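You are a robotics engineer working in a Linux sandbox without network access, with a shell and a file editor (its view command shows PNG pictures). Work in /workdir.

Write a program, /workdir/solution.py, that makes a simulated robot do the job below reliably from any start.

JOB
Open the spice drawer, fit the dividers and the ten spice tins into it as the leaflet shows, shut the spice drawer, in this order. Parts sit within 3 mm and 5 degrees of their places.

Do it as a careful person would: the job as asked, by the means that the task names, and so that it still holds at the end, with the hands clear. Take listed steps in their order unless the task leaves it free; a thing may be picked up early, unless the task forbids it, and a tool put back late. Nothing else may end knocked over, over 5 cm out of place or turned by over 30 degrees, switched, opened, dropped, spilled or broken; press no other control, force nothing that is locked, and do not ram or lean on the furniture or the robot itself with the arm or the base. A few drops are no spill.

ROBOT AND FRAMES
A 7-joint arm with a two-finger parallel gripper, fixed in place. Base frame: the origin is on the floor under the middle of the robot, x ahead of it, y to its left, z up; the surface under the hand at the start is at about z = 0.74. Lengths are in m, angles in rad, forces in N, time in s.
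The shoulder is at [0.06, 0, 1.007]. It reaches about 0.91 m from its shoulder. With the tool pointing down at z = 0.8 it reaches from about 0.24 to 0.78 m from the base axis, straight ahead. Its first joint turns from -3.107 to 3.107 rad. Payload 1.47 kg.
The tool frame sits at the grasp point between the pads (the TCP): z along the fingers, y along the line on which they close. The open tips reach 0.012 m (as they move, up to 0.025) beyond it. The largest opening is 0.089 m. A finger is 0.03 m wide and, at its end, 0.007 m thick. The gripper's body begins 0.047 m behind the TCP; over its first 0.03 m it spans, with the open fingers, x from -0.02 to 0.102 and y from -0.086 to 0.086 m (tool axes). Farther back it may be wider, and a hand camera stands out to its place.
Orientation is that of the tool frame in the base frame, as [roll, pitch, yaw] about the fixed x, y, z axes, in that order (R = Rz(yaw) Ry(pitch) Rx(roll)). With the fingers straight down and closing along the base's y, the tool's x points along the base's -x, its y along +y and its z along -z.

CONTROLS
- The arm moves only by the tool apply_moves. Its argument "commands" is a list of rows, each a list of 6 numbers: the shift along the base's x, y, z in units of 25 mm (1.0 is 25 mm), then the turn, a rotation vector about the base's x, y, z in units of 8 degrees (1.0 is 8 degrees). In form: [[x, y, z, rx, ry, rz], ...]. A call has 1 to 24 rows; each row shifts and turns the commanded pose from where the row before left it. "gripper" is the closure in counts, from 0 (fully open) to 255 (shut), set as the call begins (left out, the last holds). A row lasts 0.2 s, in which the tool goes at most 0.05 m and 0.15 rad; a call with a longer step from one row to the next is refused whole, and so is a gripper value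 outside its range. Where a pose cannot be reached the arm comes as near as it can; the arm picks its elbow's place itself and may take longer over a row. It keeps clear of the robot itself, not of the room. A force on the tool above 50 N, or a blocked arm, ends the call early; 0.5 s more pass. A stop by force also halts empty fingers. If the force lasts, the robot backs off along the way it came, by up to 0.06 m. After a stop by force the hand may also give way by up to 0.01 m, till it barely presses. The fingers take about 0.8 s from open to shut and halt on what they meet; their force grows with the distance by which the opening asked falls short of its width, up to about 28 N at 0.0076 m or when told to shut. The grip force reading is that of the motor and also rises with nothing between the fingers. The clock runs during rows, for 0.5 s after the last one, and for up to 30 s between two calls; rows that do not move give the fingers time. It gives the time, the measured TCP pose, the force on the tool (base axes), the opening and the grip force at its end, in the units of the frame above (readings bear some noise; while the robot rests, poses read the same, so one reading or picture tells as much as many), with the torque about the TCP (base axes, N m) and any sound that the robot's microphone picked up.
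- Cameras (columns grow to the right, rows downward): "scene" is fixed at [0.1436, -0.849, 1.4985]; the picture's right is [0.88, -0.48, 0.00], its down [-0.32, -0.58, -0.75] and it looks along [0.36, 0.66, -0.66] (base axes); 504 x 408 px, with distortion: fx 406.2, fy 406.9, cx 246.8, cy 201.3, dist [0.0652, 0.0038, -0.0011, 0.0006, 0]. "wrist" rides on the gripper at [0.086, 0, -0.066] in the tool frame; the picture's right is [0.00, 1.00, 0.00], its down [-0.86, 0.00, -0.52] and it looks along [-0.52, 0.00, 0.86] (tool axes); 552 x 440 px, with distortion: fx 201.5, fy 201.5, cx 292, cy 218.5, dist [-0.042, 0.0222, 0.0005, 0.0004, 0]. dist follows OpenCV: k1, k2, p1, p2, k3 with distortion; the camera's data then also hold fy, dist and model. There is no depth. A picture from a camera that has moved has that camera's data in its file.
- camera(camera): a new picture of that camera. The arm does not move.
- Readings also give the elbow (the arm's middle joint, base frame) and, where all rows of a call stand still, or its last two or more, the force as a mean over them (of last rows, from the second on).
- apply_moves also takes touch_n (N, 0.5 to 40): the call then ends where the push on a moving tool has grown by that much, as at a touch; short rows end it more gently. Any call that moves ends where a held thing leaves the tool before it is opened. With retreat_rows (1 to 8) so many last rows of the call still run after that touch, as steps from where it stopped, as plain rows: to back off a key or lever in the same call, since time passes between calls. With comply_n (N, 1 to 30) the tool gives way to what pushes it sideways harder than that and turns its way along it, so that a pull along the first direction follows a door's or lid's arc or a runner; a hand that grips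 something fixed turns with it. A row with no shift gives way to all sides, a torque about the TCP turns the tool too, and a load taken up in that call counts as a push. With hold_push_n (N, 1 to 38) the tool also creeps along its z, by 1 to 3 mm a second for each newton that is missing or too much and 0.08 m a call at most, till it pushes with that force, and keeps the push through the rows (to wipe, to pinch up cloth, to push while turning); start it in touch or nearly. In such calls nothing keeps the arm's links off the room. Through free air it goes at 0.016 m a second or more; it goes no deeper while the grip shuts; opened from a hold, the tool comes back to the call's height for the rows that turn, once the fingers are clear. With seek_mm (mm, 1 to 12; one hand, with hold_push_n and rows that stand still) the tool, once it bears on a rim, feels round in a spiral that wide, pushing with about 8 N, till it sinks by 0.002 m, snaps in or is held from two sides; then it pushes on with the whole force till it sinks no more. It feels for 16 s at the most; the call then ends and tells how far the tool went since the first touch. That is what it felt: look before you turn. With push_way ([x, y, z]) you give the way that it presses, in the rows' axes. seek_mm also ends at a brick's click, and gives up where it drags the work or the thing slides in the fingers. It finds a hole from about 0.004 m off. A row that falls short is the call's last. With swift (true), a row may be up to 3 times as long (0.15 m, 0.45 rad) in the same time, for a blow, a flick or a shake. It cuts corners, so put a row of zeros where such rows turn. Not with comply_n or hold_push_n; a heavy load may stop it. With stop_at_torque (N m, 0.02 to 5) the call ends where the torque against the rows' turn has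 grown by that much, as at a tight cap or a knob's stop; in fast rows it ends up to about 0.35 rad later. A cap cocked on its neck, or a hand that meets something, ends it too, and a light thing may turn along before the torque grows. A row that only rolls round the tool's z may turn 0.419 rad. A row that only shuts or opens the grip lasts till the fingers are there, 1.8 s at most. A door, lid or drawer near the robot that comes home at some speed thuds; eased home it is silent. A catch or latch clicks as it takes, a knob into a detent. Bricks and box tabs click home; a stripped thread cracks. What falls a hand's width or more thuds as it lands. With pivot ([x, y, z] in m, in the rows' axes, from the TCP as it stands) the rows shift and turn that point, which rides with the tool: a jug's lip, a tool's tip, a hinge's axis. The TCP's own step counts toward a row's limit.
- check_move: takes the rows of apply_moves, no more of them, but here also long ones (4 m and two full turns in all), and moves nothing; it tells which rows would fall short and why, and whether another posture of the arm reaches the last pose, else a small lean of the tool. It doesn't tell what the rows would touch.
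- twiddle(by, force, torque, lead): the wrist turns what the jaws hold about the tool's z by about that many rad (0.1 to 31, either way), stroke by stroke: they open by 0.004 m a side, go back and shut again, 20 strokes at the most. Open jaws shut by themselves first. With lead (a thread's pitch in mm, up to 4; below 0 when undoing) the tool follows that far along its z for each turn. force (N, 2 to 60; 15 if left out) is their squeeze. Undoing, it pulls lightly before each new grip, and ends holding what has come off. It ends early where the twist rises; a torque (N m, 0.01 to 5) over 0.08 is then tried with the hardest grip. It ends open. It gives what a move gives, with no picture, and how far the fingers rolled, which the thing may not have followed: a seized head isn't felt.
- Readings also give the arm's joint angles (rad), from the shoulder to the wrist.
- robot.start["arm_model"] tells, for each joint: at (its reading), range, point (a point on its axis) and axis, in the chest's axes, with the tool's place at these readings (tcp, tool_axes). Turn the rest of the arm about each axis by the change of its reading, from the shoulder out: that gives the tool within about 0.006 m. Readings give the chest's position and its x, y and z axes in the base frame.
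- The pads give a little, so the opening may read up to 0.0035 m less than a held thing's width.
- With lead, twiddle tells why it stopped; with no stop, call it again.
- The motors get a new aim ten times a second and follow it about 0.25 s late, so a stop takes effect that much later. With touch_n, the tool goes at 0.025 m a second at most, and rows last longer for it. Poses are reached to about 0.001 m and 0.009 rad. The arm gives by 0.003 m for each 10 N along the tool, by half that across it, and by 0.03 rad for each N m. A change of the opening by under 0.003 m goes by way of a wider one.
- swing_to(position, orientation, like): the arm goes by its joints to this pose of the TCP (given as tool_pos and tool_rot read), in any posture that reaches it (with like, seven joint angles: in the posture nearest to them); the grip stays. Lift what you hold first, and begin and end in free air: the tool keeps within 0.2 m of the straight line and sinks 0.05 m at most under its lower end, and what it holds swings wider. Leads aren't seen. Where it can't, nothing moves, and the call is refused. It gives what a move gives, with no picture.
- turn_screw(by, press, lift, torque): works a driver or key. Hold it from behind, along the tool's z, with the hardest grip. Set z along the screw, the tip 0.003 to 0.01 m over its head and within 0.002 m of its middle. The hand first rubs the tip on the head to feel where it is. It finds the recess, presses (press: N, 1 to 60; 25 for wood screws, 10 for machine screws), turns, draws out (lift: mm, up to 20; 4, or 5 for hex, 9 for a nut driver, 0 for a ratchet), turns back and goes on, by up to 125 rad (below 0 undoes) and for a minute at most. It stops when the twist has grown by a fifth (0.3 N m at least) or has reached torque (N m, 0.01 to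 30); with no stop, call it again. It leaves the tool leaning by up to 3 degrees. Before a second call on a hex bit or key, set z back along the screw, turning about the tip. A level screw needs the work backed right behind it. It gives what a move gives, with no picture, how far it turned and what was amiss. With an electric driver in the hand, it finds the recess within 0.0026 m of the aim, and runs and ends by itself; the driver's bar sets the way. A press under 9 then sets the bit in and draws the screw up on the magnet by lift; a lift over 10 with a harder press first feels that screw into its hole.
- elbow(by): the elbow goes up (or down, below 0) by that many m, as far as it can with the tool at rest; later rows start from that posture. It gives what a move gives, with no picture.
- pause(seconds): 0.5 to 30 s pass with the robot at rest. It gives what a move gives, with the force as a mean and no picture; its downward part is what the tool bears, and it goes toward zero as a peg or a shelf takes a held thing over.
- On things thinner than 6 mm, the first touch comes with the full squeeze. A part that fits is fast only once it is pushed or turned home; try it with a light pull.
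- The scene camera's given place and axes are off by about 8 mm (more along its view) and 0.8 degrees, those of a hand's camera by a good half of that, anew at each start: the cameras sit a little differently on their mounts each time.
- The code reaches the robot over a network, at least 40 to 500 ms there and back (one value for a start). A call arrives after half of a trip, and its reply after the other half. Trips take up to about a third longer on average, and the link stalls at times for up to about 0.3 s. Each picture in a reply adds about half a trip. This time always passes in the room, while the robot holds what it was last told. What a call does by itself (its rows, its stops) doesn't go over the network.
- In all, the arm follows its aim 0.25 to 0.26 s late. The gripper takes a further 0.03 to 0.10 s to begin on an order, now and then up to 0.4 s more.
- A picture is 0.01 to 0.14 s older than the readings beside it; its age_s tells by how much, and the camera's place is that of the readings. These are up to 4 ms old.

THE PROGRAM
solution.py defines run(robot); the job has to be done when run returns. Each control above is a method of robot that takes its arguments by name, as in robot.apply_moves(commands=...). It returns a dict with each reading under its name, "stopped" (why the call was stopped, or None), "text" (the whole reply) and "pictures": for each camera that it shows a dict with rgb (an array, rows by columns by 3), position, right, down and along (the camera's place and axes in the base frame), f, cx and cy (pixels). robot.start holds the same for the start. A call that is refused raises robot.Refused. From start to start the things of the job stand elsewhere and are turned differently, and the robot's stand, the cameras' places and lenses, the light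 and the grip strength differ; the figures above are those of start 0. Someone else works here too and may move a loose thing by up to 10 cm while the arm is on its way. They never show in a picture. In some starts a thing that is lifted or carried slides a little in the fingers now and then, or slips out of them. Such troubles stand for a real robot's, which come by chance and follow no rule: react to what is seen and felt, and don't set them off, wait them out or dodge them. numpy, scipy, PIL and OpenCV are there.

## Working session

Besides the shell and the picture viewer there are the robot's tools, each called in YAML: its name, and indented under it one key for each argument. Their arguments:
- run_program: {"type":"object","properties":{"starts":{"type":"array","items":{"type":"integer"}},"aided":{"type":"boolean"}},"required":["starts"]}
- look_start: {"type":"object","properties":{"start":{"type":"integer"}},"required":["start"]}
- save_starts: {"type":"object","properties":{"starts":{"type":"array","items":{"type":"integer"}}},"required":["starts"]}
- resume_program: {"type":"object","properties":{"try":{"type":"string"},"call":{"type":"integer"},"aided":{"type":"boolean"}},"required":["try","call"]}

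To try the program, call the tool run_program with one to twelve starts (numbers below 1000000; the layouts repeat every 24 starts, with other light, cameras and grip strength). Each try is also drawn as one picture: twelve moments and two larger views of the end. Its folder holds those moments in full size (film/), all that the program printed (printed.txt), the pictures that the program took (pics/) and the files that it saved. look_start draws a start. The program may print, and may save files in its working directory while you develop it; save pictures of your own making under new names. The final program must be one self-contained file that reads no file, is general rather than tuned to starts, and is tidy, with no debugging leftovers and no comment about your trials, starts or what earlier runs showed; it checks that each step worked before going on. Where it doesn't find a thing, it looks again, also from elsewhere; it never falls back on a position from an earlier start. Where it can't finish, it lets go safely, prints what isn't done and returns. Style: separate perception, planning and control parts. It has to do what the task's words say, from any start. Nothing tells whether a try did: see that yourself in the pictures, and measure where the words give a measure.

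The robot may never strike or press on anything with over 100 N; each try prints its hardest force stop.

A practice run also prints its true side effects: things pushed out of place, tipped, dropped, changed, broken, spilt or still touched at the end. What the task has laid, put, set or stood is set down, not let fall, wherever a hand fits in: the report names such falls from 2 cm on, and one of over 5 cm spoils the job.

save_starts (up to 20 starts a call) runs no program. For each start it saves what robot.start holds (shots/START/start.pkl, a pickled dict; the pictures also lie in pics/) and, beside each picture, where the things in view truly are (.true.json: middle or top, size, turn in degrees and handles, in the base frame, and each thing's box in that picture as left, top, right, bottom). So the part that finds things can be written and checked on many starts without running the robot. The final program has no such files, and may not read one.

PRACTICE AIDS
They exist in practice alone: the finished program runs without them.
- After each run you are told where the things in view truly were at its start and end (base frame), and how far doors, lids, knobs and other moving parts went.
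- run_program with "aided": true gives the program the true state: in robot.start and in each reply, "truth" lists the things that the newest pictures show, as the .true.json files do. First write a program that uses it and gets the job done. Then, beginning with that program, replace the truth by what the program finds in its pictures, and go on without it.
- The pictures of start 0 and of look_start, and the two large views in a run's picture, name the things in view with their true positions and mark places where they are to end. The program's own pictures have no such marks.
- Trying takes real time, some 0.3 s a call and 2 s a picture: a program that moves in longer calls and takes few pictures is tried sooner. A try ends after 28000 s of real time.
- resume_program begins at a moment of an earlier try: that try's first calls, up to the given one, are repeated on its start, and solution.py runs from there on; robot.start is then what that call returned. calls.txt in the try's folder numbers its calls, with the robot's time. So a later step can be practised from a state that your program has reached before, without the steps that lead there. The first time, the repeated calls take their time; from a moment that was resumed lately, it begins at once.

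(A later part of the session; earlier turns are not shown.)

```bash
cd /workdir && sed -n 1,330p src/c_plan.py
```

```text
# ======================================================================================
# Planning: what is known of the table
# ======================================================================================

@dataclass(eq=False)
class Stray:
    """A divider that is neither in the rack nor fitted."""
    pose: Pose
    length: float
    setbacks: int = 0           # how often it has resisted being taken or pressed home
    stale: bool = False         # whether it may have moved since it was seen

    @property
    def solid(self):
        return divider_solid(self.pose, self.length)


@dataclass
class World:
    cabinet: Pose = None
    slide: float = 0.0
    white: np.ndarray = None                        # the table's colour in the wrist camera
    tins: dict = field(default_factory=dict)        # name: pose
    rack: Pose = None
    racked: dict = field(default_factory=lambda: {0: SHORT, 1: SHORT, 2: SHORT, 3: SHORT, 4: LONG})
    fitted: set = field(default_factory=set)        # indices into divider_places
    strays: list = field(default_factory=list)

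    @property
    def drawer(self):
        return drawer_frame(self.cabinet, self.slide)

    def rack_solids(self):
        if self.rack is None:
            return []
        return [rack_solid(self.rack)] + [divider_solid(rack_slot(self.rack, slot), length) for slot, length in self.racked.items()]

    def fitted_solids(self):
        return [divider_solid(*place) for k, place in enumerate(divider_places(self.drawer)) if k in self.fitted]

    def stray_solids(self, without=()):
        return [stray.solid for stray in self.strays if stray not in without]

    def tin_solids(self, without=()):
        return [tin_solid(pose) for name, pose in self.tins.items() if name not in without]

    def hiders(self, without=()):
        """What may stand between a camera and a part."""
        return furniture_hiders(self.cabinet, self.slide) + self.fitted_solids() + self.stray_solids(without) + self.tin_solids(without)

    def backdrop(self, part):
        """The plain things, and the things whose colours may be taken for those of a fallen divider or tin."""
        rack, *racked = self.rack_solids()
        greys, woods = [rack, *furniture_solids(self.cabinet, self.slide)], racked + self.fitted_solids() + self.stray_solids([part])
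        alike = woods if isinstance(part, Stray) else greys if part in GREY_TINS else []
        return ([table_solid(self.cabinet), *(solid for solid in greys + woods if solid not in alike)],
                alike + surroundings(self.cabinet) + self.tin_solids([part]))

    def obstacles(self, without=()):
        return (furniture_solids(self.cabinet, self.slide) + surroundings(self.cabinet) + self.rack_solids()
                + self.fitted_solids() + self.stray_solids(without) + self.tin_solids(without))

    def solids(self, without=()):
        return self.obstacles(without) + [table_solid(self.cabinet)]

    def in_tray(self, pose):
        x, y, z = self.drawer.local(pose.p)
        return TRAY_X[0] < x < TRAY_X[1] and abs(y) < TRAY_HALF and TRAY_FLOOR < z < CABINET_TOP

    def blocks_tray(self, stray):
        """Whether a loose divider is in or over the tray."""
        x, y, z = self.drawer.local(stray.solid.surface()).T
        return np.any((PANEL_X[0] < x) & (x < TRAY_X[1] + BACK_WALL) & (abs(y) < TRAY_HALF + SIDE_WALL) & (z > TRAY_FLOOR))

    def move_drawer(self, slide):
        def carried(pose):
            return pose.shifted((self.slide - slide) * self.cabinet.R[:, 0]) if self.in_tray(pose) else pose

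        self.tins = {name: carried(pose) for name, pose in self.tins.items()}
        for stray in self.strays:
            stray.pose = carried(stray.pose)
        self.slide = slide

    def opened(self):
        return replace(self, slide=TRAVEL)


def surroundings(cabinet):
    """Room for the leaflet, and for whatever stands beyond the table's ends."""
    spans = [((LEAFLET_FOOT - 0.03, LEAFLET_Y[0], TABLE_Z), (TABLE_X[1], LEAFLET_Y[1], 0.86)),
             ((LEAFLET_FOOT + 0.04, LEAFLET_Y[0], TABLE_Z), (TABLE_X[1], LEAFLET_Y[1], 1.02))]
    spans += [((TABLE_X[0], s * 0.72, TABLE_Z), (TABLE_X[1], s * 0.9, 0.95)) for s in (-1, 1)]
    return [Box.between(cabinet, np.array(low), np.array(high)) for low, high in spans]


class HeightMap:
    """How high things stand around the robot, each widened by a margin."""
    STEP, HALF = 0.002, 1.1

    def __init__(self, solids, margin):
        self.heights = np.full((int(2 * self.HALF / self.STEP),) * 2, TABLE_Z, np.float32)
        for points in sorted((solid.surface(0.1) for solid in solids), key=lambda points: points[:, 2].max()):
            widened = (points[:, None] + circle(margin, 12)[0]).reshape(-1, 3)
            cv2.fillConvexPoly(self.heights, cv2.convexHull(self.cells(widened)), float(points[:, 2].max()))

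    def cells(self, points):
        return np.clip(np.round((points[..., :2] + self.HALF) / self.STEP), 0, len(self.heights) - 1).astype(np.int32)

    def headroom(self, points):
        """The least height of these points over what stands beneath them."""
        cells = self.cells(points)
        return float((points[..., 2] - self.heights[cells[..., 1], cells[..., 0]]).min())


# ======================================================================================
# Planning: reach and ways
# ======================================================================================

def wrist_joints(tool):
    """Where the arm's last axis begins, and the joint before it when that is nearest to the shoulder."""
    axis = tool.R[:, 2]
    root = tool.p - WRIST_TO_TCP * axis
    inward = SHOULDER - root
    return root, root + WRIST_OFFSET * unit(inward - axis * (inward @ axis))


def within_reach(tool):
    return np.linalg.norm(wrist_joints(tool)[1] - SHOULDER) < UPPER_ARM + FOREARM - 0.011


def wrist_is_free(tool):
    """Whether, with the elbow up, the hand stands well out of line with the forearm, on the side that the wrist bends to."""
    line = wrist_joints(tool)[1] - SHOULDER
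    span, aside = np.linalg.norm(line), unit(np.cross(Z, line))
    dip = np.arccos(np.clip((FOREARM ** 2 + span ** 2 - UPPER_ARM ** 2) / (2 * FOREARM * span), -1, 1))
    beneath = turn((dip + np.pi / 2) * aside) @ unit(line)
    return tool.R[:, 2] @ beneath + 0.6 * abs(tool.R[:, 2] @ aside) > 0.38


def drawn_in(tool):
    """The pose, moved towards the robot as far as its reach demands."""
    while not within_reach(tool) and np.linalg.norm((tool.p - SHOULDER)[:2]) > 0.3:
        tool = tool.shifted(-0.003 * heading(bearing(tool.p)))
    return tool


@lru_cache(maxsize=None)
def hand_points(opening):
    """Points on the hand in the tool's frame, closer together on the fingers."""
    return np.vstack([solid.surface(0.004 if k < 4 else 0.007) for k, solid in enumerate(hand_solids(Pose.upright(0, 0), opening))])


@lru_cache(maxsize=None)
def pad_points(opening):
    return np.vstack([solid.surface(0.004) for solid in finger_solids(Pose.upright(0, 0), opening)[:2]])


def arm_points(tool, opening):
    """Points on the hand, and on the underside of the wrist and the forearm."""
    root, joint = wrist_joints(tool)
    spine = lines([(tool.world((0, 0, -0.17)), root), (root, joint), (joint, (joint + SHOULDER) / 2)], 0.025)[0]
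    under = np.vstack([circle(0.055 * np.cos(a), 12)[0] - 0.055 * np.sin(a) * Z for a in (0, 0.7, 1.3)])
    return np.vstack([tool.world(hand_points(round(opening, 3))), (spine[:, None] + under).reshape(-1, 3)])


def hand_angles(tool):
    """The yaw along which the hand's camera faces, and the hand's lean as a rotation vector."""
    lean = turn_onto(-Z, tool.R[:, 2])
    facing = -(turn(-lean) @ tool.R)[:, 0]
    return np.arctan2(facing[1], facing[0]), lean


def twist(tool):
    """About what the arm's last joint reads; it is 0 where the camera faces the shoulder."""
    return wrap(bearing(tool.p) - hand_angles(tool)[0] - np.pi)


def suits_arm(tool, most_twist=1.9):
    """Whether the arm can take up this pose, and lift a part from it."""
    return abs(twist(tool)) < most_twist and within_reach(tool) and within_reach(tool.shifted(0.03 * Z)) and wrist_is_free(tool)


def way_between(start, goal, stride):
    """Poses from start to goal, turning the way that keeps the last joint within its range."""
    (yaw, lean), (_, last_lean) = hand_angles(start), hand_angles(goal)
    swing = wrap(bearing(goal.p) - bearing(start.p)) - (twist(goal) - twist(start))
    count = max(1, np.linalg.norm(goal.p - start.p) / stride, (abs(swing) + np.linalg.norm(last_lean - lean)) / 0.14)
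    shares = np.linspace(0, 1, int(np.ceil(count)) + 1)[1:]
    return [Pose(start.p + s * (goal.p - start.p), turn(lean + s * (last_lean - lean)) @ hand_pose(start.p, yaw + s * swing).R)
            for s in shares]


def plan_route(start, goal, opening, obstacles, load=np.zeros((0, 3))):
    """Up, across and down, no higher than the hand and its load (points in the tool's frame) need."""
    level = max(start.p[2], goal.p[2])
    if np.linalg.norm((goal.p - start.p)[:2]) > 0.012 or np.linalg.norm(turn_vector(goal.R @ start.R.T)) > 0.1:
        heights = HeightMap(obstacles, 0.018)
        across = [start.at_height(level), *way_between(start.at_height(level), goal.at_height(level), 0.015)]
        room = min(heights.headroom(np.vstack([arm_points(tool, opening), tool.world(load)])) for tool in across)
        level += max(0.0, 0.012 - room)
    return [drawn_in(tool) for tool in (start.at_height(level), goal.at_height(level), goal)]


def viewpoints_round(point, obstacles, spin=0.0):
    """The hand's poses for seeing a point from its left, from beyond it and from its right, high enough to miss what may have fallen there."""
    heights, yaws = HeightMap(obstacles, 0.02), bearing(point) + np.pi + spin + np.radians([-85, 0, 85])
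    tools = [viewpoint(point - 0.05 * heading(yaw) + 0.17 * Z, yaw) for yaw in yaws]
    return [drawn_in(tool.shifted(max(0.075 - heights.headroom(arm_points(tool, FULL_OPENING)), 0) * Z)) for tool in tools]


def search_points(world, near):
    """Where to look for a lost part: first near a point, then at the rack and the drawer, then all over the table."""
    likely = [world.rack.at_height(RACK_TOP).p, *world.drawer.world([(0.06, y, TRAY_FLOOR) for y in (0.1, -0.1)])]
    spread = [world.cabinet.world((x, y, TRAY_FLOOR)) for x, y in product((-0.17, 0.06), np.linspace(-0.5, 0.5, 5))]
    return [near] + [point for points in (likely, spread) for point in sorted(points, key=lambda point: np.linalg.norm(point - near))]


def viewpoint(point, yaw):
    """The hand at a point, leant outward and drawn in if it is out of reach."""
    tools = [hand_pose(point, yaw, lean) for lean in (0, 0.15, 0.3)]
    return next(filter(within_reach, tools), drawn_in(tools[-1]))


# ======================================================================================
# Planning: grasps and places
# ======================================================================================

TIN_OPENING, TIN_RELEASE, HANDLE_OPENING = 0.064, 0.0505, 0.036
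DIVIDER_OPENING, DIVIDER_RELEASE, FLAT_OPENING, LEDGE_OPENING = 0.028, 0.018, 0.052, 0.032
CELL_GRIP, TABLE_GRIP, DIVIDER_GRIP = 0.0125, 0.024, 0.021   # how far the fingertips reach below a part's top
HOVER = 0.06
LEAN_RANGE = (-0.45, 1.02)      # of the hand over a surface, from camera lowest to camera uppermost
MOST_TILT = 0.38                # from which a tin that is let go safely comes to stand


def first_clear(candidates, opening, obstacles):
    """The first of these tool poses that can be reached from above, with ample room beside and beneath it if possible."""
    candidates = list(filter(suits_arm, candidates))
    for margin in (0.012, 0.006, 0.003) if candidates else ():
        heights = HeightMap(obstacles, margin)
        for tool in candidates:
            if heights.headroom(arm_points(tool, opening)) > min(margin, 0.008):
                return tool
    return None


def has_way(tool, opening, solids, room=0.001):
    """Whether the hand can come to a pose along its own axis, however closely it passes the solids."""
    return suits_arm(tool, 2.5) and within_reach(backed_off(tool, HOVER)) and all(
        keeps_off(arm_points(backed_off(tool, by), opening), solids, least) for by, least in ((0, room), (HOVER, 0.005), (0.012, room), (0.03, room)))


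def pinch(top, yaw, lean, depth, width, roll=0.0):
    """The tool whose pads close on a part to a depth below a point on its top, leant about the closing axis."""
    tool = hand_pose(top, yaw, lean, yaw + np.pi).nudged((0, 0, 0, roll, 0, 0))
    return tool.shifted(-depth / 2 * Z - (tip_reach(width) - depth / 2) * tool.R[:, 2])


def yaws_about(point):
    """Yaws for the hand, those that twist the wrist least first."""
    return [bearing(point) + np.pi + angle for angle in sorted(np.radians(np.arange(-105, 106, 7.5)), key=abs)]


def is_upright(pose):
    return pose.R[2, 2] > 0.999


def upright_tin_grasp(world, name):
    """A grasp with which a tin can be set into a cell, or taken from one."""
    top = world.tins[name].p + TIN_HEIGHT / 2 * Z
    if not is_upright(world.tins[name]):
        return None
    if world.in_tray(world.tins[name]):
        return pinch(top, world.cabinet.yaw + np.pi, 0, CELL_GRIP, 2 * TIN_RADIUS)
    return first_clear([pinch(top, yaw, 0, CELL_GRIP, 2 * TIN_RADIUS) for yaw in yaws_about(top)], TIN_OPENING, world.obstacles([name]))


def any_tin_grasp(world, name):
    """A grasp for moving an upright tin about the table, leant no more than it takes to reach it."""
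    if not is_upright(world.tins[name]):
        return None
    top, obstacles = world.tins[name].p + TIN_HEIGHT / 2 * Z, world.obstacles([name])
    postures = product(np.radians([0, 10, -10, 20, -20, 30, -30, 37, 44, 51, 58]), np.radians([0, 7, -7, 13, -13]))
    for lean, roll in sorted(postures, key=lambda pair: abs(pair[0]) + 3.5 * abs(pair[1])):
        grasp = first_clear([pinch(top, yaw, lean, depth, 2 * TIN_RADIUS, roll) for depth in (TABLE_GRIP, CELL_GRIP)
                             for yaw in yaws_about(top)], TIN_OPENING, obstacles)
        if grasp is not None:
            return grasp
    return None


def handle_grasp(cabinet, slide):
    """Leant forward to clear the cabinet's top; off to one side and leant sideways, so that the wrist stays bent."""
    across = cabinet.local(SHOULDER)[1]
    side = 1 if across < 0 else -1
    point = drawer_frame(cabinet, slide).world((0, side * np.clip(0.11 - abs(across), 0, 0.08), HANDLE_Z))
    tool = hand_pose(point, cabinet.yaw - side * np.pi / 2, 0.45, cabinet.yaw)
    return tool.nudged((0, 0, 0, 0, -0.35, 0)).nudged((0, 0, -0.012, 0, 0, 0))


def drawer_sweep(cabinet):
    """The room that the drawer, and the fingers on its handle, pass through."""
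    fingers = cabinet.local(handle_grasp(cabinet, 0).p)[1]
    spans = [((PANEL_X[0] - TRAVEL, -PANEL_HALF, TABLE_Z), (PANEL_X[1], PANEL_HALF, PANEL_Z[1])),
             ((-TRAVEL - HANDLE_RADIUS, -HANDLE_HALF - HANDLE_RADIUS, TABLE_Z), (0, HANDLE_HALF + HANDLE_RADIUS, PANEL_Z[1])),
             ((-TRAVEL - 0.075, fingers - 0.025, TABLE_Z), (0, fingers + 0.025, PANEL_Z[1]))]
    return [Box.between(cabinet, np.array(low), np.array(high)) for low, high in spans]


def blocks_drawer(cabinet, points, margin=0.007):
    return not keeps_off(points, drawer_sweep(cabinet), margin)


def tins_to_move(world):
    """The tins that block the drawer or that an upright hand cannot take beside the open drawer, nearest first."""
    names = [name for name, pose in world.tins.items()
             if blocks_drawer(world.cabinet, tin_solid(pose).surface()) or upright_tin_grasp(world.opened(), name) is None]
    return sorted(names, key=lambda name: np.linalg.norm(world.tins[name].p - SHOULDER))


def parking_places(world, name):
    """Free places for a tin within easy reach: roomy ones first, and among them the near ones."""
    spots = Plane(world.cabinet.at_height(TABLE_Z + TIN_HEIGHT / 2), (TABLE_X[0] + 0.045, 0.2),
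                  (TABLE_Y[0] + 0.055, TABLE_Y[1] - 0.055), 0.01).points.reshape(-1, 3)
    fixed = np.min([solid.distance(spots) for solid in drawer_sweep(world.cabinet) + world.opened().obstacles(world.tins)], 0)
    loose = np.min([np.ones(len(spots))] + [solid.distance(spots) for solid in world.tin_solids([name])], 0)
    room = np.minimum(fixed, loose)
    reach = np.linalg.norm((spots - SHOULDER)[:, :2], axis=1)
    cost = np.linalg.norm(spots - world.tins[name].p, axis=1) + 40 * np.maximum(0.05 - room, 0)
```

```bash
cd /workdir && sed -n 330,590p src/c_plan.py
```

```text
    cost = np.linalg.norm(spots - world.tins[name].p, axis=1) + 40 * np.maximum(0.05 - room, 0)
    usable = np.flatnonzero((room > 0.036) & (reach < 0.675) & (reach > 0.33))
    return [Pose.upright(*spots[k]) for k in usable[np.argsort(cost[usable])]]


def righting_lean(axis):
    """How far the hand has to lean, its camera uppermost, till a held tin with this axis in the tool's frame is upright."""
    return wrap(np.arctan2(axis[0], -axis[2]) - 0.35) + 0.35


def resting_tilts(held):
    """Tilts at which a held tin may be let go: one from which it comes to stand, if the hand leans far enough, and one to lie."""
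    lean = righting_lean(held.R[:, 2])
    standing, lying = (lean - np.clip(lean - rest, *LEAN_RANGE) for rest in (0, np.copysign(np.pi / 2, lean)))
    return [standing, lying] if abs(standing) < MOST_TILT else [lying]


def can_be_righted(pose, obstacles):
    """Whether the hand can take a tin that lies here from the side of its lid."""
    return has_way(pinch(pose.p + 0.012 * Z, np.arctan2(-pose.R[1, 2], -pose.R[0, 2]), -0.45, 0.024, 2 * TIN_RADIUS), TIN_OPENING, obstacles)


def plan_parking(world, name, held):
    """The tool pose at which to set a held tin down on the table; held is the tin in the tool's frame."""
    obstacles, places = world.obstacles([name]), parking_places(world, name)
    for tilt, place in product(resting_tilts(held), places[:40] + places[40::12][:60]):
        height = TABLE_Z + abs(np.cos(tilt)) * TIN_HEIGHT / 2 + abs(np.sin(tilt)) * TIN_RADIUS
        poses = [Pose.upright(*place.p[:2], height, yaw).nudged((0, 0, 0, 0, -tilt, 0)) for yaw in yaws_about(place.p)]
        tool = first_clear([pose @ held.inverse() for pose in poses if abs(tilt) < MOST_TILT or can_be_righted(pose, obstacles)],
                           TIN_RELEASE, obstacles)
        if tool is not None and upright_tin_grasp(replace(world.opened(), tins={**world.tins, name: place}), name):
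            return tool
    return None


def divider_grasp(pose, length, obstacles):
    """From above. A short divider is taken by its half away from the camera, as the long one will cross its middle."""
    offsets = (0, GUIDE_PITCH) if length == LONG else (0.031, 0.024, 0.036)
    yaws = sorted((pose.yaw, pose.yaw + np.pi), key=lambda yaw: abs(twist(hand_pose(pose.p, yaw))))
    for lean in np.radians([0, 7, 14]):
        grasp = first_clear([pinch(pose.p + HIGH / 2 * Z + offset * heading(yaw), yaw, lean, DIVIDER_GRIP, THICK)
                             for yaw in yaws for offset in offsets], DIVIDER_OPENING, obstacles)
        if grasp is not None:
            return grasp
    return None


def racked_grasp(world, slot):
    others = replace(world, racked={k: length for k, length in world.racked.items() if k != slot})
    return divider_grasp(rack_slot(world.rack, slot), world.racked[slot], others.obstacles())


def stray_grasp(world, stray):
    """The usual grasp on a loose divider, if that stands upright and has not resisted it."""
    if is_standing(stray.pose) and stray.setbacks < 2:
        return divider_grasp(Pose.upright(*stray.pose.p, stray.pose.yaw), stray.length, world.obstacles([stray]))
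    return None


def rack_grasp(rack):
    """The tool on the pair of ribs in the rack's middle."""
    yaw = min((rack.yaw, rack.yaw + np.pi), key=lambda yaw: abs(twist(hand_pose(rack.p, yaw))))
    return pinch(rack.p + (RACK_TOP - rack.p[2]) * Z, yaw, 0, 0.008, RIB_PAIR)


def rack_places(world, clear_of=()):
    """Free places for the rack beside the open drawer, the nearest first, each with the allowance for missing it."""
    moves = product(np.arange(-8, 9) / 100, np.arange(-6, 15) / 100, np.radians([0, 12, -12, 24, -24]))
    shape = world.rack.local(np.vstack([solid.surface(0.012) for solid in world.rack_solids()]))
    staying = surroundings(world.cabinet) + world.tin_solids()
    for x, y, yaw in sorted(moves, key=lambda move: np.hypot(*move[:2]) + 0.1 * abs(move[2])):
        place, slack = world.rack @ Pose.upright(x, y, 0, yaw), 0.006 if any((x, y, yaw)) else 0.0
        points = place.world(shape)
        on_table = world.cabinet.local(points[points[:, 2] < RACK_FLOOR])[:, 0].min() > TABLE_X[0] + 0.01
        if (keeps_off(points, clear_of, 0.04) and not blocks_drawer(world.cabinet, points, 0.005 + 1.5 * slack)
                and (not slack or on_table and keeps_off(points, staying, 0.01))):
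            yield place, slack


def plan_rack_place(world):
    """The nearest place at which the rack clears the drawer and leaves every divider within grasp, or None."""
    for place, slack in rack_places(world):
        if all(racked_grasp(replace(world.opened(), rack=place @ Pose.upright(0, np.sign(slot - 2) * slack), tins={}), slot)
               for slot in (4, 0, 3, 1)):
            return place
    return None


def plan_rack_retreat(world, stray):
    """A place for the rack that gives room to a divider on the table close beside it, or None."""
    points = stray.solid.surface(0.005)
    if points[:, 2].min() > TABLE_Z + 0.004 or keeps_off(points, world.rack_solids(), 0.02):
        return None
    if not keeps_off(arm_points(rack_grasp(world.rack), RIB_PAIR + 0.011), world.stray_solids(), 0.003):
        return None
    return next((place for place, _ in rack_places(world, [stray.solid]) if suits_arm(rack_grasp(place))), None)


# ======================================================================================
# Planning: parts that have fallen
# ======================================================================================

RANDOM = np.random.default_rng(0)
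JUT, LEDGE_GRIP = 0.016, 0.016      # how far a divider juts out from the drawer's front, and how much of it is then gripped


@dataclass
class Grasp:
    tool: Pose
    opening: float
    width: float        # of what comes between the pads
    cost: float
    press: float = None     # the force with which shut fingertips bear on a part that they drag


def is_standing(pose):
    return abs(pose.R[2, 0]) < 0.03 and pose.R[2, 2] > 0.993


def sits_in(pose, place):
    """Whether a divider stands in the guides of a place, at whatever depth."""
    ends = place.local(pose.world([(-SHORT / 2, 0, 0), (0, 0, 0), (SHORT / 2, 0, 0)]))
    return pose.R[2, 2] > 0.99 and np.abs(ends[:, 1]).max() < 0.003 and abs(ends[1, 0]) < 0.009 and ends[:, 2].max() < HIGH / 2


def variations(*sizes, count):
    """Rows of random numbers up to these sizes, of either sign; many of them are zero."""
    return RANDOM.uniform(-1, 1, (count, len(sizes))) * (RANDOM.random((count, len(sizes))) < 0.6) * sizes


def grasps_on_divider(solid):
    """Grasps across a divider's thickness from either edge, and across its height from either face."""
    for entry, closing, width, cost in ((Z, Y, THICK, 0.0), (-Z, Y, THICK, 1.5), (Y, Z, HIGH, 0.3), (-Y, Z, HIGH, 0.3)):
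        side = solid.pose @ Pose(entry * solid.half, np.column_stack([np.cross(entry, closing), closing, -entry]))
        depth, sizes, openings = ((0.019, (solid.half[0] + 0.003, 0.005, 0.009, 0.5, 0.8), (0.014, 0.02, 0.028)) if width == THICK else
                                  (0.002, (solid.half[0] - 0.008, 0.003, 0, 0.2, 0.8), (0.046, 0.05, 0.056)))
        for along, aside, shallow, roll, pitch in variations(*sizes, count=4000 if side.R[2, 2] < -0.05 else 0):
            frame = side.nudged((along, aside, 0, 0, 0, RANDOM.integers(2) * np.pi)).nudged((0, 0, 0, roll, pitch, 0))
            if pitch > -0.35:
                yield Grasp(backed_off(frame, tip_reach(width) - depth + abs(shallow)), RANDOM.choice(openings), width,
                            cost + np.abs([along, aside, shallow, roll, pitch]) @ (5, 20, 50, 1.5, 1))


def grasps_on_tin(solid):
    """Grasps across a tin's girth; those after which it can be stood up at once cost less."""
    axis = solid.pose.R[:, 2]
    free_yaw = 0.3 / max(np.hypot(*axis[:2]), 0.1)
    for along, aside, shallow, roll, lean, skew in variations(0.028, 0.006, 0.007, 0.25, 1.0, free_yaw, count=6000):
        yaw = np.arctan2(axis[1], axis[0]) + RANDOM.integers(2) * np.pi + skew
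        frame = hand_pose(solid.pose.p + (along + 0.005) * axis, yaw, lean, yaw + np.pi).nudged((0, aside, 0, roll, 0, 0))
        needed = righting_lean(axis @ frame.R)
        tilt = abs(needed - np.clip(needed, *LEAN_RANGE))
        cost = 3 * tilt if tilt < MOST_TILT - 0.05 else 2 + abs(abs(needed) - np.pi / 2)
        yield Grasp(backed_off(frame, tip_reach(2 * TIN_RADIUS) - 0.012 + abs(shallow)), RANDOM.choice((0.052, 0.057, 0.066)), 2 * TIN_RADIUS,
                    cost + np.abs([along, aside, shallow, roll, axis @ frame.R[:, 1]]) @ (25, 20, 50, 2, 2))


def clear_grasps(grasps, solid, obstacles, chance=0.0):
    """Those grasps on a part that the hand has a way to and room to shut in: but for some chance, the cheap, upright and roomy ones first."""
    grasps = [grasp for grasp in grasps if grasp.tool.R[2, 2] < -0.55]
    if not grasps:
        return
    obstacles = sorted(obstacles, key=lambda other: other.distance(solid.pose.p))
    near = [solid] + [other for other in obstacles if other.distance(solid.pose.p) < solid.half.max() + 0.06]
    rooms = clearance(np.array([grasp.tool.world(pad_points(grasp.opening)) for grasp in grasps]), near).min(1)
    costs = [grasp.cost + 2 * grasp.tool.R[2, 2] + 0.1 * abs(twist(grasp.tool)) + chance * RANDOM.random() for grasp in grasps]
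    for k in np.argsort(costs - 250 * np.minimum(rooms, 0.006)):
        tool, opening, width = grasps[k].tool, grasps[k].opening, grasps[k].width
        if rooms[k] > 0.001 and keeps_off(tool.world(hand_points(width)), obstacles, 0.0) and has_way(tool, opening, [solid, *obstacles]):
            yield grasps[k]


def plan_grasp(solid, obstacles, setbacks=0):
    """A good grasp on a divider or tin however it lies, or None; the more setbacks there were, the more it is varied."""
    grasps = (grasps_on_tin if isinstance(solid, Cylinder) else grasps_on_divider)(solid)
    return next(clear_grasps(grasps, solid, obstacles, 2.0 * setbacks), None)


def pushes_on(solid, way):
    """Poses of the shut fingertips just behind a part, from which they can push it along a level way."""
    points, across = solid.surface(0.005), np.cross(Z, way)
    behind = points[(solid.distance(points - 0.004 * way) > 0.002) & (solid.distance(points - 0.003 * Z) < 0.001)]
    for aside, lean in variations(1, 0.6, count=800 if len(behind) else 0):
        point, quarters = RANDOM.choice(behind), RANDOM.integers(4)
        deep, wide = np.roll((0.015, 0.007), quarters)
        tips = point - (deep + 0.005) * way + aside * (wide - 0.002) * across - 0.004 * Z
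        tool = hand_pose(tips, np.arctan2(way[1], way[0]) + quarters * np.pi / 2, lean, RANDOM.integers(4) * np.pi / 4 + solid.pose.yaw)
        yield Grasp(backed_off(tool, tip_reach(0)), 0.0, 0.0, 20 * abs((point - solid.pose.p) @ across) + 15 * (point[2] - TABLE_Z) + 0.3 * abs(aside))


def drags_on(solid):
    """Poses of the shut fingertips just over a divider that lies flat, from which they can bear on it and drag it."""
    flat = not isinstance(solid, Cylinder) and abs(solid.pose.R[2, 1]) > 0.97
    for along, aside, lean in variations(0.04, 0.01, 0.4, count=200 if flat else 0):
        tips = solid.pose.world((along, 0, aside)) + (THICK + 0.015 * abs(lean)) * Z
        tool = hand_pose(tips, solid.pose.yaw + RANDOM.integers(4) * np.pi / 2, lean, solid.pose.yaw + RANDOM.integers(2) * np.pi / 2)
        yield Grasp(backed_off(tool, tip_reach(0)), 0.0, 0.0, 20 * abs(along), press=4.0)


def plan_push(solid, obstacles):
    """A start and a stroke for shifting a cramped part, if possible unhindered and to where it can be gripped; both None if there is none."""
    points, longest = solid.surface(0.005), solid.pose.R[:, solid.half.argmax()]
    obstacles = sorted(obstacles, key=lambda other: other.distance(solid.pose.p))

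    def hindered(stroke):
        swept = points + np.linspace(0, 1, 12)[:, None, None] * stroke
        return any(other.distance(swept).min() < min(other.distance(points).min(), 0) - 0.002 for other in obstacles)

    pushes = []
    for length, quarters in product((0.025, 0.05), (0, 2, 1, 3)):
        way = heading(np.arctan2(longest[1], longest[0]) + quarters * np.pi / 2)
        starts = (start for kind in (pushes_on(solid, way), drags_on(solid)) for start in islice(clear_grasps(kind, solid, obstacles), 100))
        start = next((push for push in starts if all(has_way(push.tool.shifted(gone * way), 0.0, obstacles, 0.0025)
                                                     for gone in np.arange(length + 0.005, -0.006, -0.01))), None)
        if start is not None:
            free = not hindered(length * way)
            if free and plan_grasp(solid.shifted(length * way), obstacles):
                return start, (length + 0.005) * way
            pushes.append((free + RANDOM.random(), (start, (length + 0.005) * way)))
    return max(pushes, default=(0, (None, None)), key=lambda pair: pair[0])[1]


def squared_up(held, width):
    """A part's pose in the tool's frame once the pads have centred it and turned it parallel to them."""
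    if width > HIGH:
        return Pose(held.p * (1, 0, 1), turn(-righting_lean(held.R[:, 2]) * Y) @ np.diag([-1.0, 1.0, -1.0]))
    across = held.R[:, np.abs(held.R[1]).argmax()]
    pads, swing = (tip_reach(width) - 0.006) * Z, turn(turn_onto(across, np.sign(across[1]) * Y))
    return Pose((pads + swing @ (held.p - pads)) * (1, 0, 1), swing @ held.R)


def abreast(cabinet, limit):
    """The y in the cabinet's frame that is nearest to the robot, within a limit."""
    return float(np.clip(cabinet.local(SHOULDER)[1], -limit, limit))


def ledge_place(world, length, held):
    """A divider that is held flat, laid along the top of the drawer's front with its upper edge jutting over the tray."""
    normal = -np.sign(held.R[2, 1]) * Z
    middle = (PANEL_X[1] + JUT - HIGH / 2, abreast(world.cabinet, PANEL_HALF - length / 2), PANEL_Z[1] + THICK / 2)
    return world.drawer @ Pose(np.array(middle), np.column_stack([np.cross(normal, X), normal, X]))


def ledge_grasp(world, place):
    """The tool that reaches back over the tray for that jutting edge; its lower finger lifts the edge a little before the pads pinch it."""
    corner = world.drawer.world((PANEL_X[0], world.drawer.local(place.p)[1], PANEL_Z[1]))
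    tools = [hand_pose(corner, world.cabinet.yaw + side * np.pi / 2, np.radians(55), world.cabinet.yaw + np.pi) for side in (1, -1)]
    tool, lifted, pinching = min(tools, key=lambda tool: abs(twist(tool))), np.radians(8), 0.013
    edge = (np.ptp(PANEL_X) + JUT) * world.drawer.R @ (np.cos(lifted), 0, np.sin(lifted))
    return tool.shifted(edge).nudged((0, np.sign(tool.R[2, 1]) * pinching / 2, LEDGE_GRIP - tip_reach(pinching), 0, 0, 0))


def standing_place(world, length, held):
    """A free place on the cabinet's top at which to let go of a held divider: upright, or, if it is upside down, so that it lies down."""
    roll = 0.0 if held.R[2, 2] < 0 else np.pi - 0.6
    for x in (0.065, 0.1, 0.135):
        middle = np.array([x, abreast(world.cabinet, CABINET_HALF - length / 2), CABINET_TOP + HIGH / 2 * abs(np.cos(roll))])
        places = [world.cabinet @ Pose(middle, turn(roll * Y) @ turn(side * np.pi / 2 * Z)) for side in (1, -1)]
        if clearance(places[0].p, world.stray_solids()) > 0.03:
            break
    return min(places, key=lambda place: abs(twist(place @ held.inverse())))
```

```bash
cd /workdir && sed -n 345,400p src/e_job.py; echo ------; grep -n "^def \|^class " src/b_see.py; echo; cat t76.py; cat t75.py
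```

```text
            view = self.arm.look()
            if self.spot_rack(view, expected) and np.linalg.norm(world.rack.p - expected.p) > 0.012:
                return None
            held = self.take_standing(world.rack @ expected.inverse() @ planned, rack_slot(world.rack, slot), world.racked[slot], view)
        stray = Stray(rack_slot(world.rack, slot), world.racked.pop(slot), stale=True)
        if held is None:
            world.strays.append(stray)
        else:
            self.rise(0.025, self.arm.SLOW)
        return held

    def stand_divider(self, held, length):
        """Put the held divider down on the cabinet's top, minding that it may hang lower than it is thought to."""
        arm, world = self.arm, self.world
        place = standing_place(world, length, held)
        tool = place @ held.inverse()
        self.travel(tool.shifted(0.07 * Z), load=Box(held, (length / 2, THICK, HIGH / 2 + 0.04)).surface())
        for _ in range(2):
            arm.move([tool.shifted(-0.02 * Z)], 0.004, touch=7)
            if arm.pose.p[2] < tool.p[2] + 0.004:
                break
        arm.open(THICK + 0.005)
        arm.open(DIVIDER_OPENING)
        arm.move([drawn_in(backed_off(arm.aim, 0.035))], 0.005)
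        world.strays.append(Stray(place, length, stale=not is_standing(place)))

    def turn_up(self, held, length):
        """Lay a divider that is held flat on the drawer's front and grip its upper edge; gives its pose in the tool's frame."""
        arm, world = self.arm, self.world
        self.travel((ledge_place(world, length, held) @ held.inverse()).shifted(0.025 * Z), load=divider_solid(held, length).surface())
        self.check_slide(arm.look(), [divider_solid(arm.pose @ held, length)])
        place = ledge_place(world, length, held)
        tool = place @ held.inverse()
        if not arm.move([tool.shifted(0.008 * Z)], 0.004, touch=3):
            arm.settle(tool.shifted(0.008 * Z), 0.001)
            arm.move([tool.shifted(-0.008 * Z)], arm.CREEP, touch=3)
        arm.open(FLAT_OPENING)
        self.rise(0.03, arm.SLOW)
        grasp = ledge_grasp(world, place)
        self.travel(backed_off(grasp, 0.04), LEDGE_OPENING)
        if not arm.move([grasp], 0.004, touch=3):
            arm.settle(grasp, 0.001)
            arm.move([grasp], opening=0.0, dwell=3)
            self.rise(0.03, arm.SLOW)
            if arm.squeeze(THICK):
                return Pose((tip_reach(THICK) - LEDGE_GRIP + HIGH / 2) * Z, np.diag([-1.0, 1.0, -1.0]))
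        arm.move([backed_off(arm.aim, 0.04)], arm.SLOW)
        raise Slipped

    def right_divider(self, stray, grasp):
        """Pick up a divider however it lies and stand it up, or else come a step nearer to that."""
        held = self.grip_fallen(stray.solid, grasp)
        if held is None:
            stray.setbacks, stray.stale = stray.setbacks + 1, True
            return
        self.world.strays.remove(stray)
------
6:class Camera:
13:class View:
92:class Plane:
140:def correlate(image, kernel):
144:def circle(radius, count=48):
149:def disc(radius):
157:def lines(segments, step):
167:def find_edges(view, pixels, normals, reach):
183:class Fit:
189:def fit_edges(views, outline, start, spread, reaches, solids=lambda values, view: (), camera=None):
232:def fit_pose(views, guess, outline, spread, reaches, solids=(), own_solid=None):
251:def fit_held(view, guess, outline, own_solid=None, edge_on=False):
262:def best_of(fits):
267:def rod_outline(start, end, radius, eye):
277:def rectangle(x_range, half_width, z):
286:def search_cabinet(views, near=None):
315:def furniture_outline(slide, eye):
330:def furniture_edges(cabinet, slide, view):
335:def furniture_hiders(cabinet, slide):
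340:def calibrate(shut_views, open_views, cabinet, slide, reaches, solids=()):
352:def measure_slide(view, cabinet, slide, solids=(), reaches=(5, 3, 2)):
364:def locate_drawer(view, cabinet, slide, solids):
375:def table_colour(views, cabinet, slide):
385:def colour_miss(colour, name):
394:def lid_colour(views, top, white, solids=()):
400:def search_lids(views, plane, solids):
414:def tin_outline(eye):
430:def locate_tins(views, plane, names, white, solids):
454:def woodiness(colours, white):
461:def search_rack(view, plane, filled, yaws, white, solids):
477:def wood_view(view, white):
483:def divider_outline(length, eye):
496:def fit_standing_divider(views, guess, length, solids):
503:def rack_outline(eye):
510:def search_bare_rack(view, plane, yaws, white, solids):
520:def locate_rack(view, plane, yaws, filled, white, solids):
540:class Silhouette:
565:def visual_hull(silhouettes, near):
575:def main_line(points, half_length, radius):
590:def climb(score, pose, steps, scales):
602:def votes_near(silhouettes, solid_at, region, pixels):
608:def levelled(pose, axes):
614:def notch_points(length):
619:def locate_fallen_divider(views, near, length, white, backdrop):
638:def tin_likeness(colours, name):
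650:def lid_evidence(views, pose, name, white, solids):
666:def locate_fallen_tin(views, near, name, white, backdrop, solids):
692:def read_plan(view, cabinet, white):

from st import *
D=pickle.load(open('flipc.pkl','rb'))
res=[]
for o in D:
    e=[sum(np.clip(c[1]/0.2-1,-1,1)*c[2]*c[3] for c in cs if c[2]>0.15) for cs in o['c']]
    res.append((e[0]-e[1],o))
for lab in (1,-1,0):
    for L in (LONG,SHORT):
        print(lab,L,np.sort([r for r,o in res if o['label']==lab and o['length']==L]).round(1))
print([(o['run'],o['n'],o['tilt'],round(r,2)) for r,o in res if (r*(o['label'] or 1))<0.5])
from st import *
D=pickle.load(open('flip.pkl','rb'))
def contrasts(view,pose,length,solids):
    """per strip: contrast and weight"""
    spots,level=([(k-1.5)*GUIDE_PITCH for k in range(4)],1) if length==LONG else ([0.0],-1)
    eye=pose.local(view.eye); s=np.sign(eye[1]); xs=np.arange(-18,19)*0.001
    out=[]
    for spot in spots:
        for kind,strip,normal in (('face',[(s*THICK/2,level*z) for z in (0.008,0.011,0.014,0.017)],s*Y),('edge',[(y,level*HIGH/2) for y in (-0.0012,0,0.0012)],level*Z)):
            pts=np.array([[(spot+x,y,z) for x in xs] for y,z in strip])
            facing=unit(eye-pts[1,18])@normal
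            if facing<=0: continue
            seen=view.sees(pose.world(pts),solids).all(1)
            if not seen.any(): continue
            prof=np.log(view.colours(pose.world(pts[seen])).clip(0)+10).mean(0)
            prof=ndimage.uniform_filter1d(prof,4,axis=0)
            mid,l,r=prof[12:-12],prof[2:-22],prof[22:-2]
            c=(np.linalg.norm(mid-(l+r)/2,axis=1)-np.linalg.norm(l-r,axis=1)/2).max()
            px=np.linalg.norm(np.subtract(*view.project(pose.world(pts[[0,-1],18]))))
            out.append((kind,c,facing,seen.mean(),px))
    return out
if __name__=='__main__':
    rows=[]
    for o in D:
        for v in o['views']: v.rgb=v.rgb.astype(np.float32)
        solids=o['backdrop'][0]+o['backdrop'][1]
        o['c']=[[c for v in o['views'] for c in contrasts(v,p,o['length'],solids)] for p in (o['pose'],o['pose'].nudged((0,0,0,np.pi,0,0)))]
    for kind in ('face','edge'):
        for lo,hi in ((0,.15),(.15,.3),(.3,.5),(.5,.75),(.75,1)):
            for truth in (0,1):
                c=[x[1] for o in D if o['label'] for x in o['c'][truth if o['label']>0 else 1-truth] if x[0]==kind and lo<x[2]<=hi]
                print(kind,lo,hi,'notch' if truth==0 else 'plain',len(c),np.percentile(c,[5,25,50,75,95]) if c else '')
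    pickle.dump([{k:o[k] for k in ('run','n','label','tilt','c','length','pose')} for o in D],open('flipc.pkl','wb'))
```

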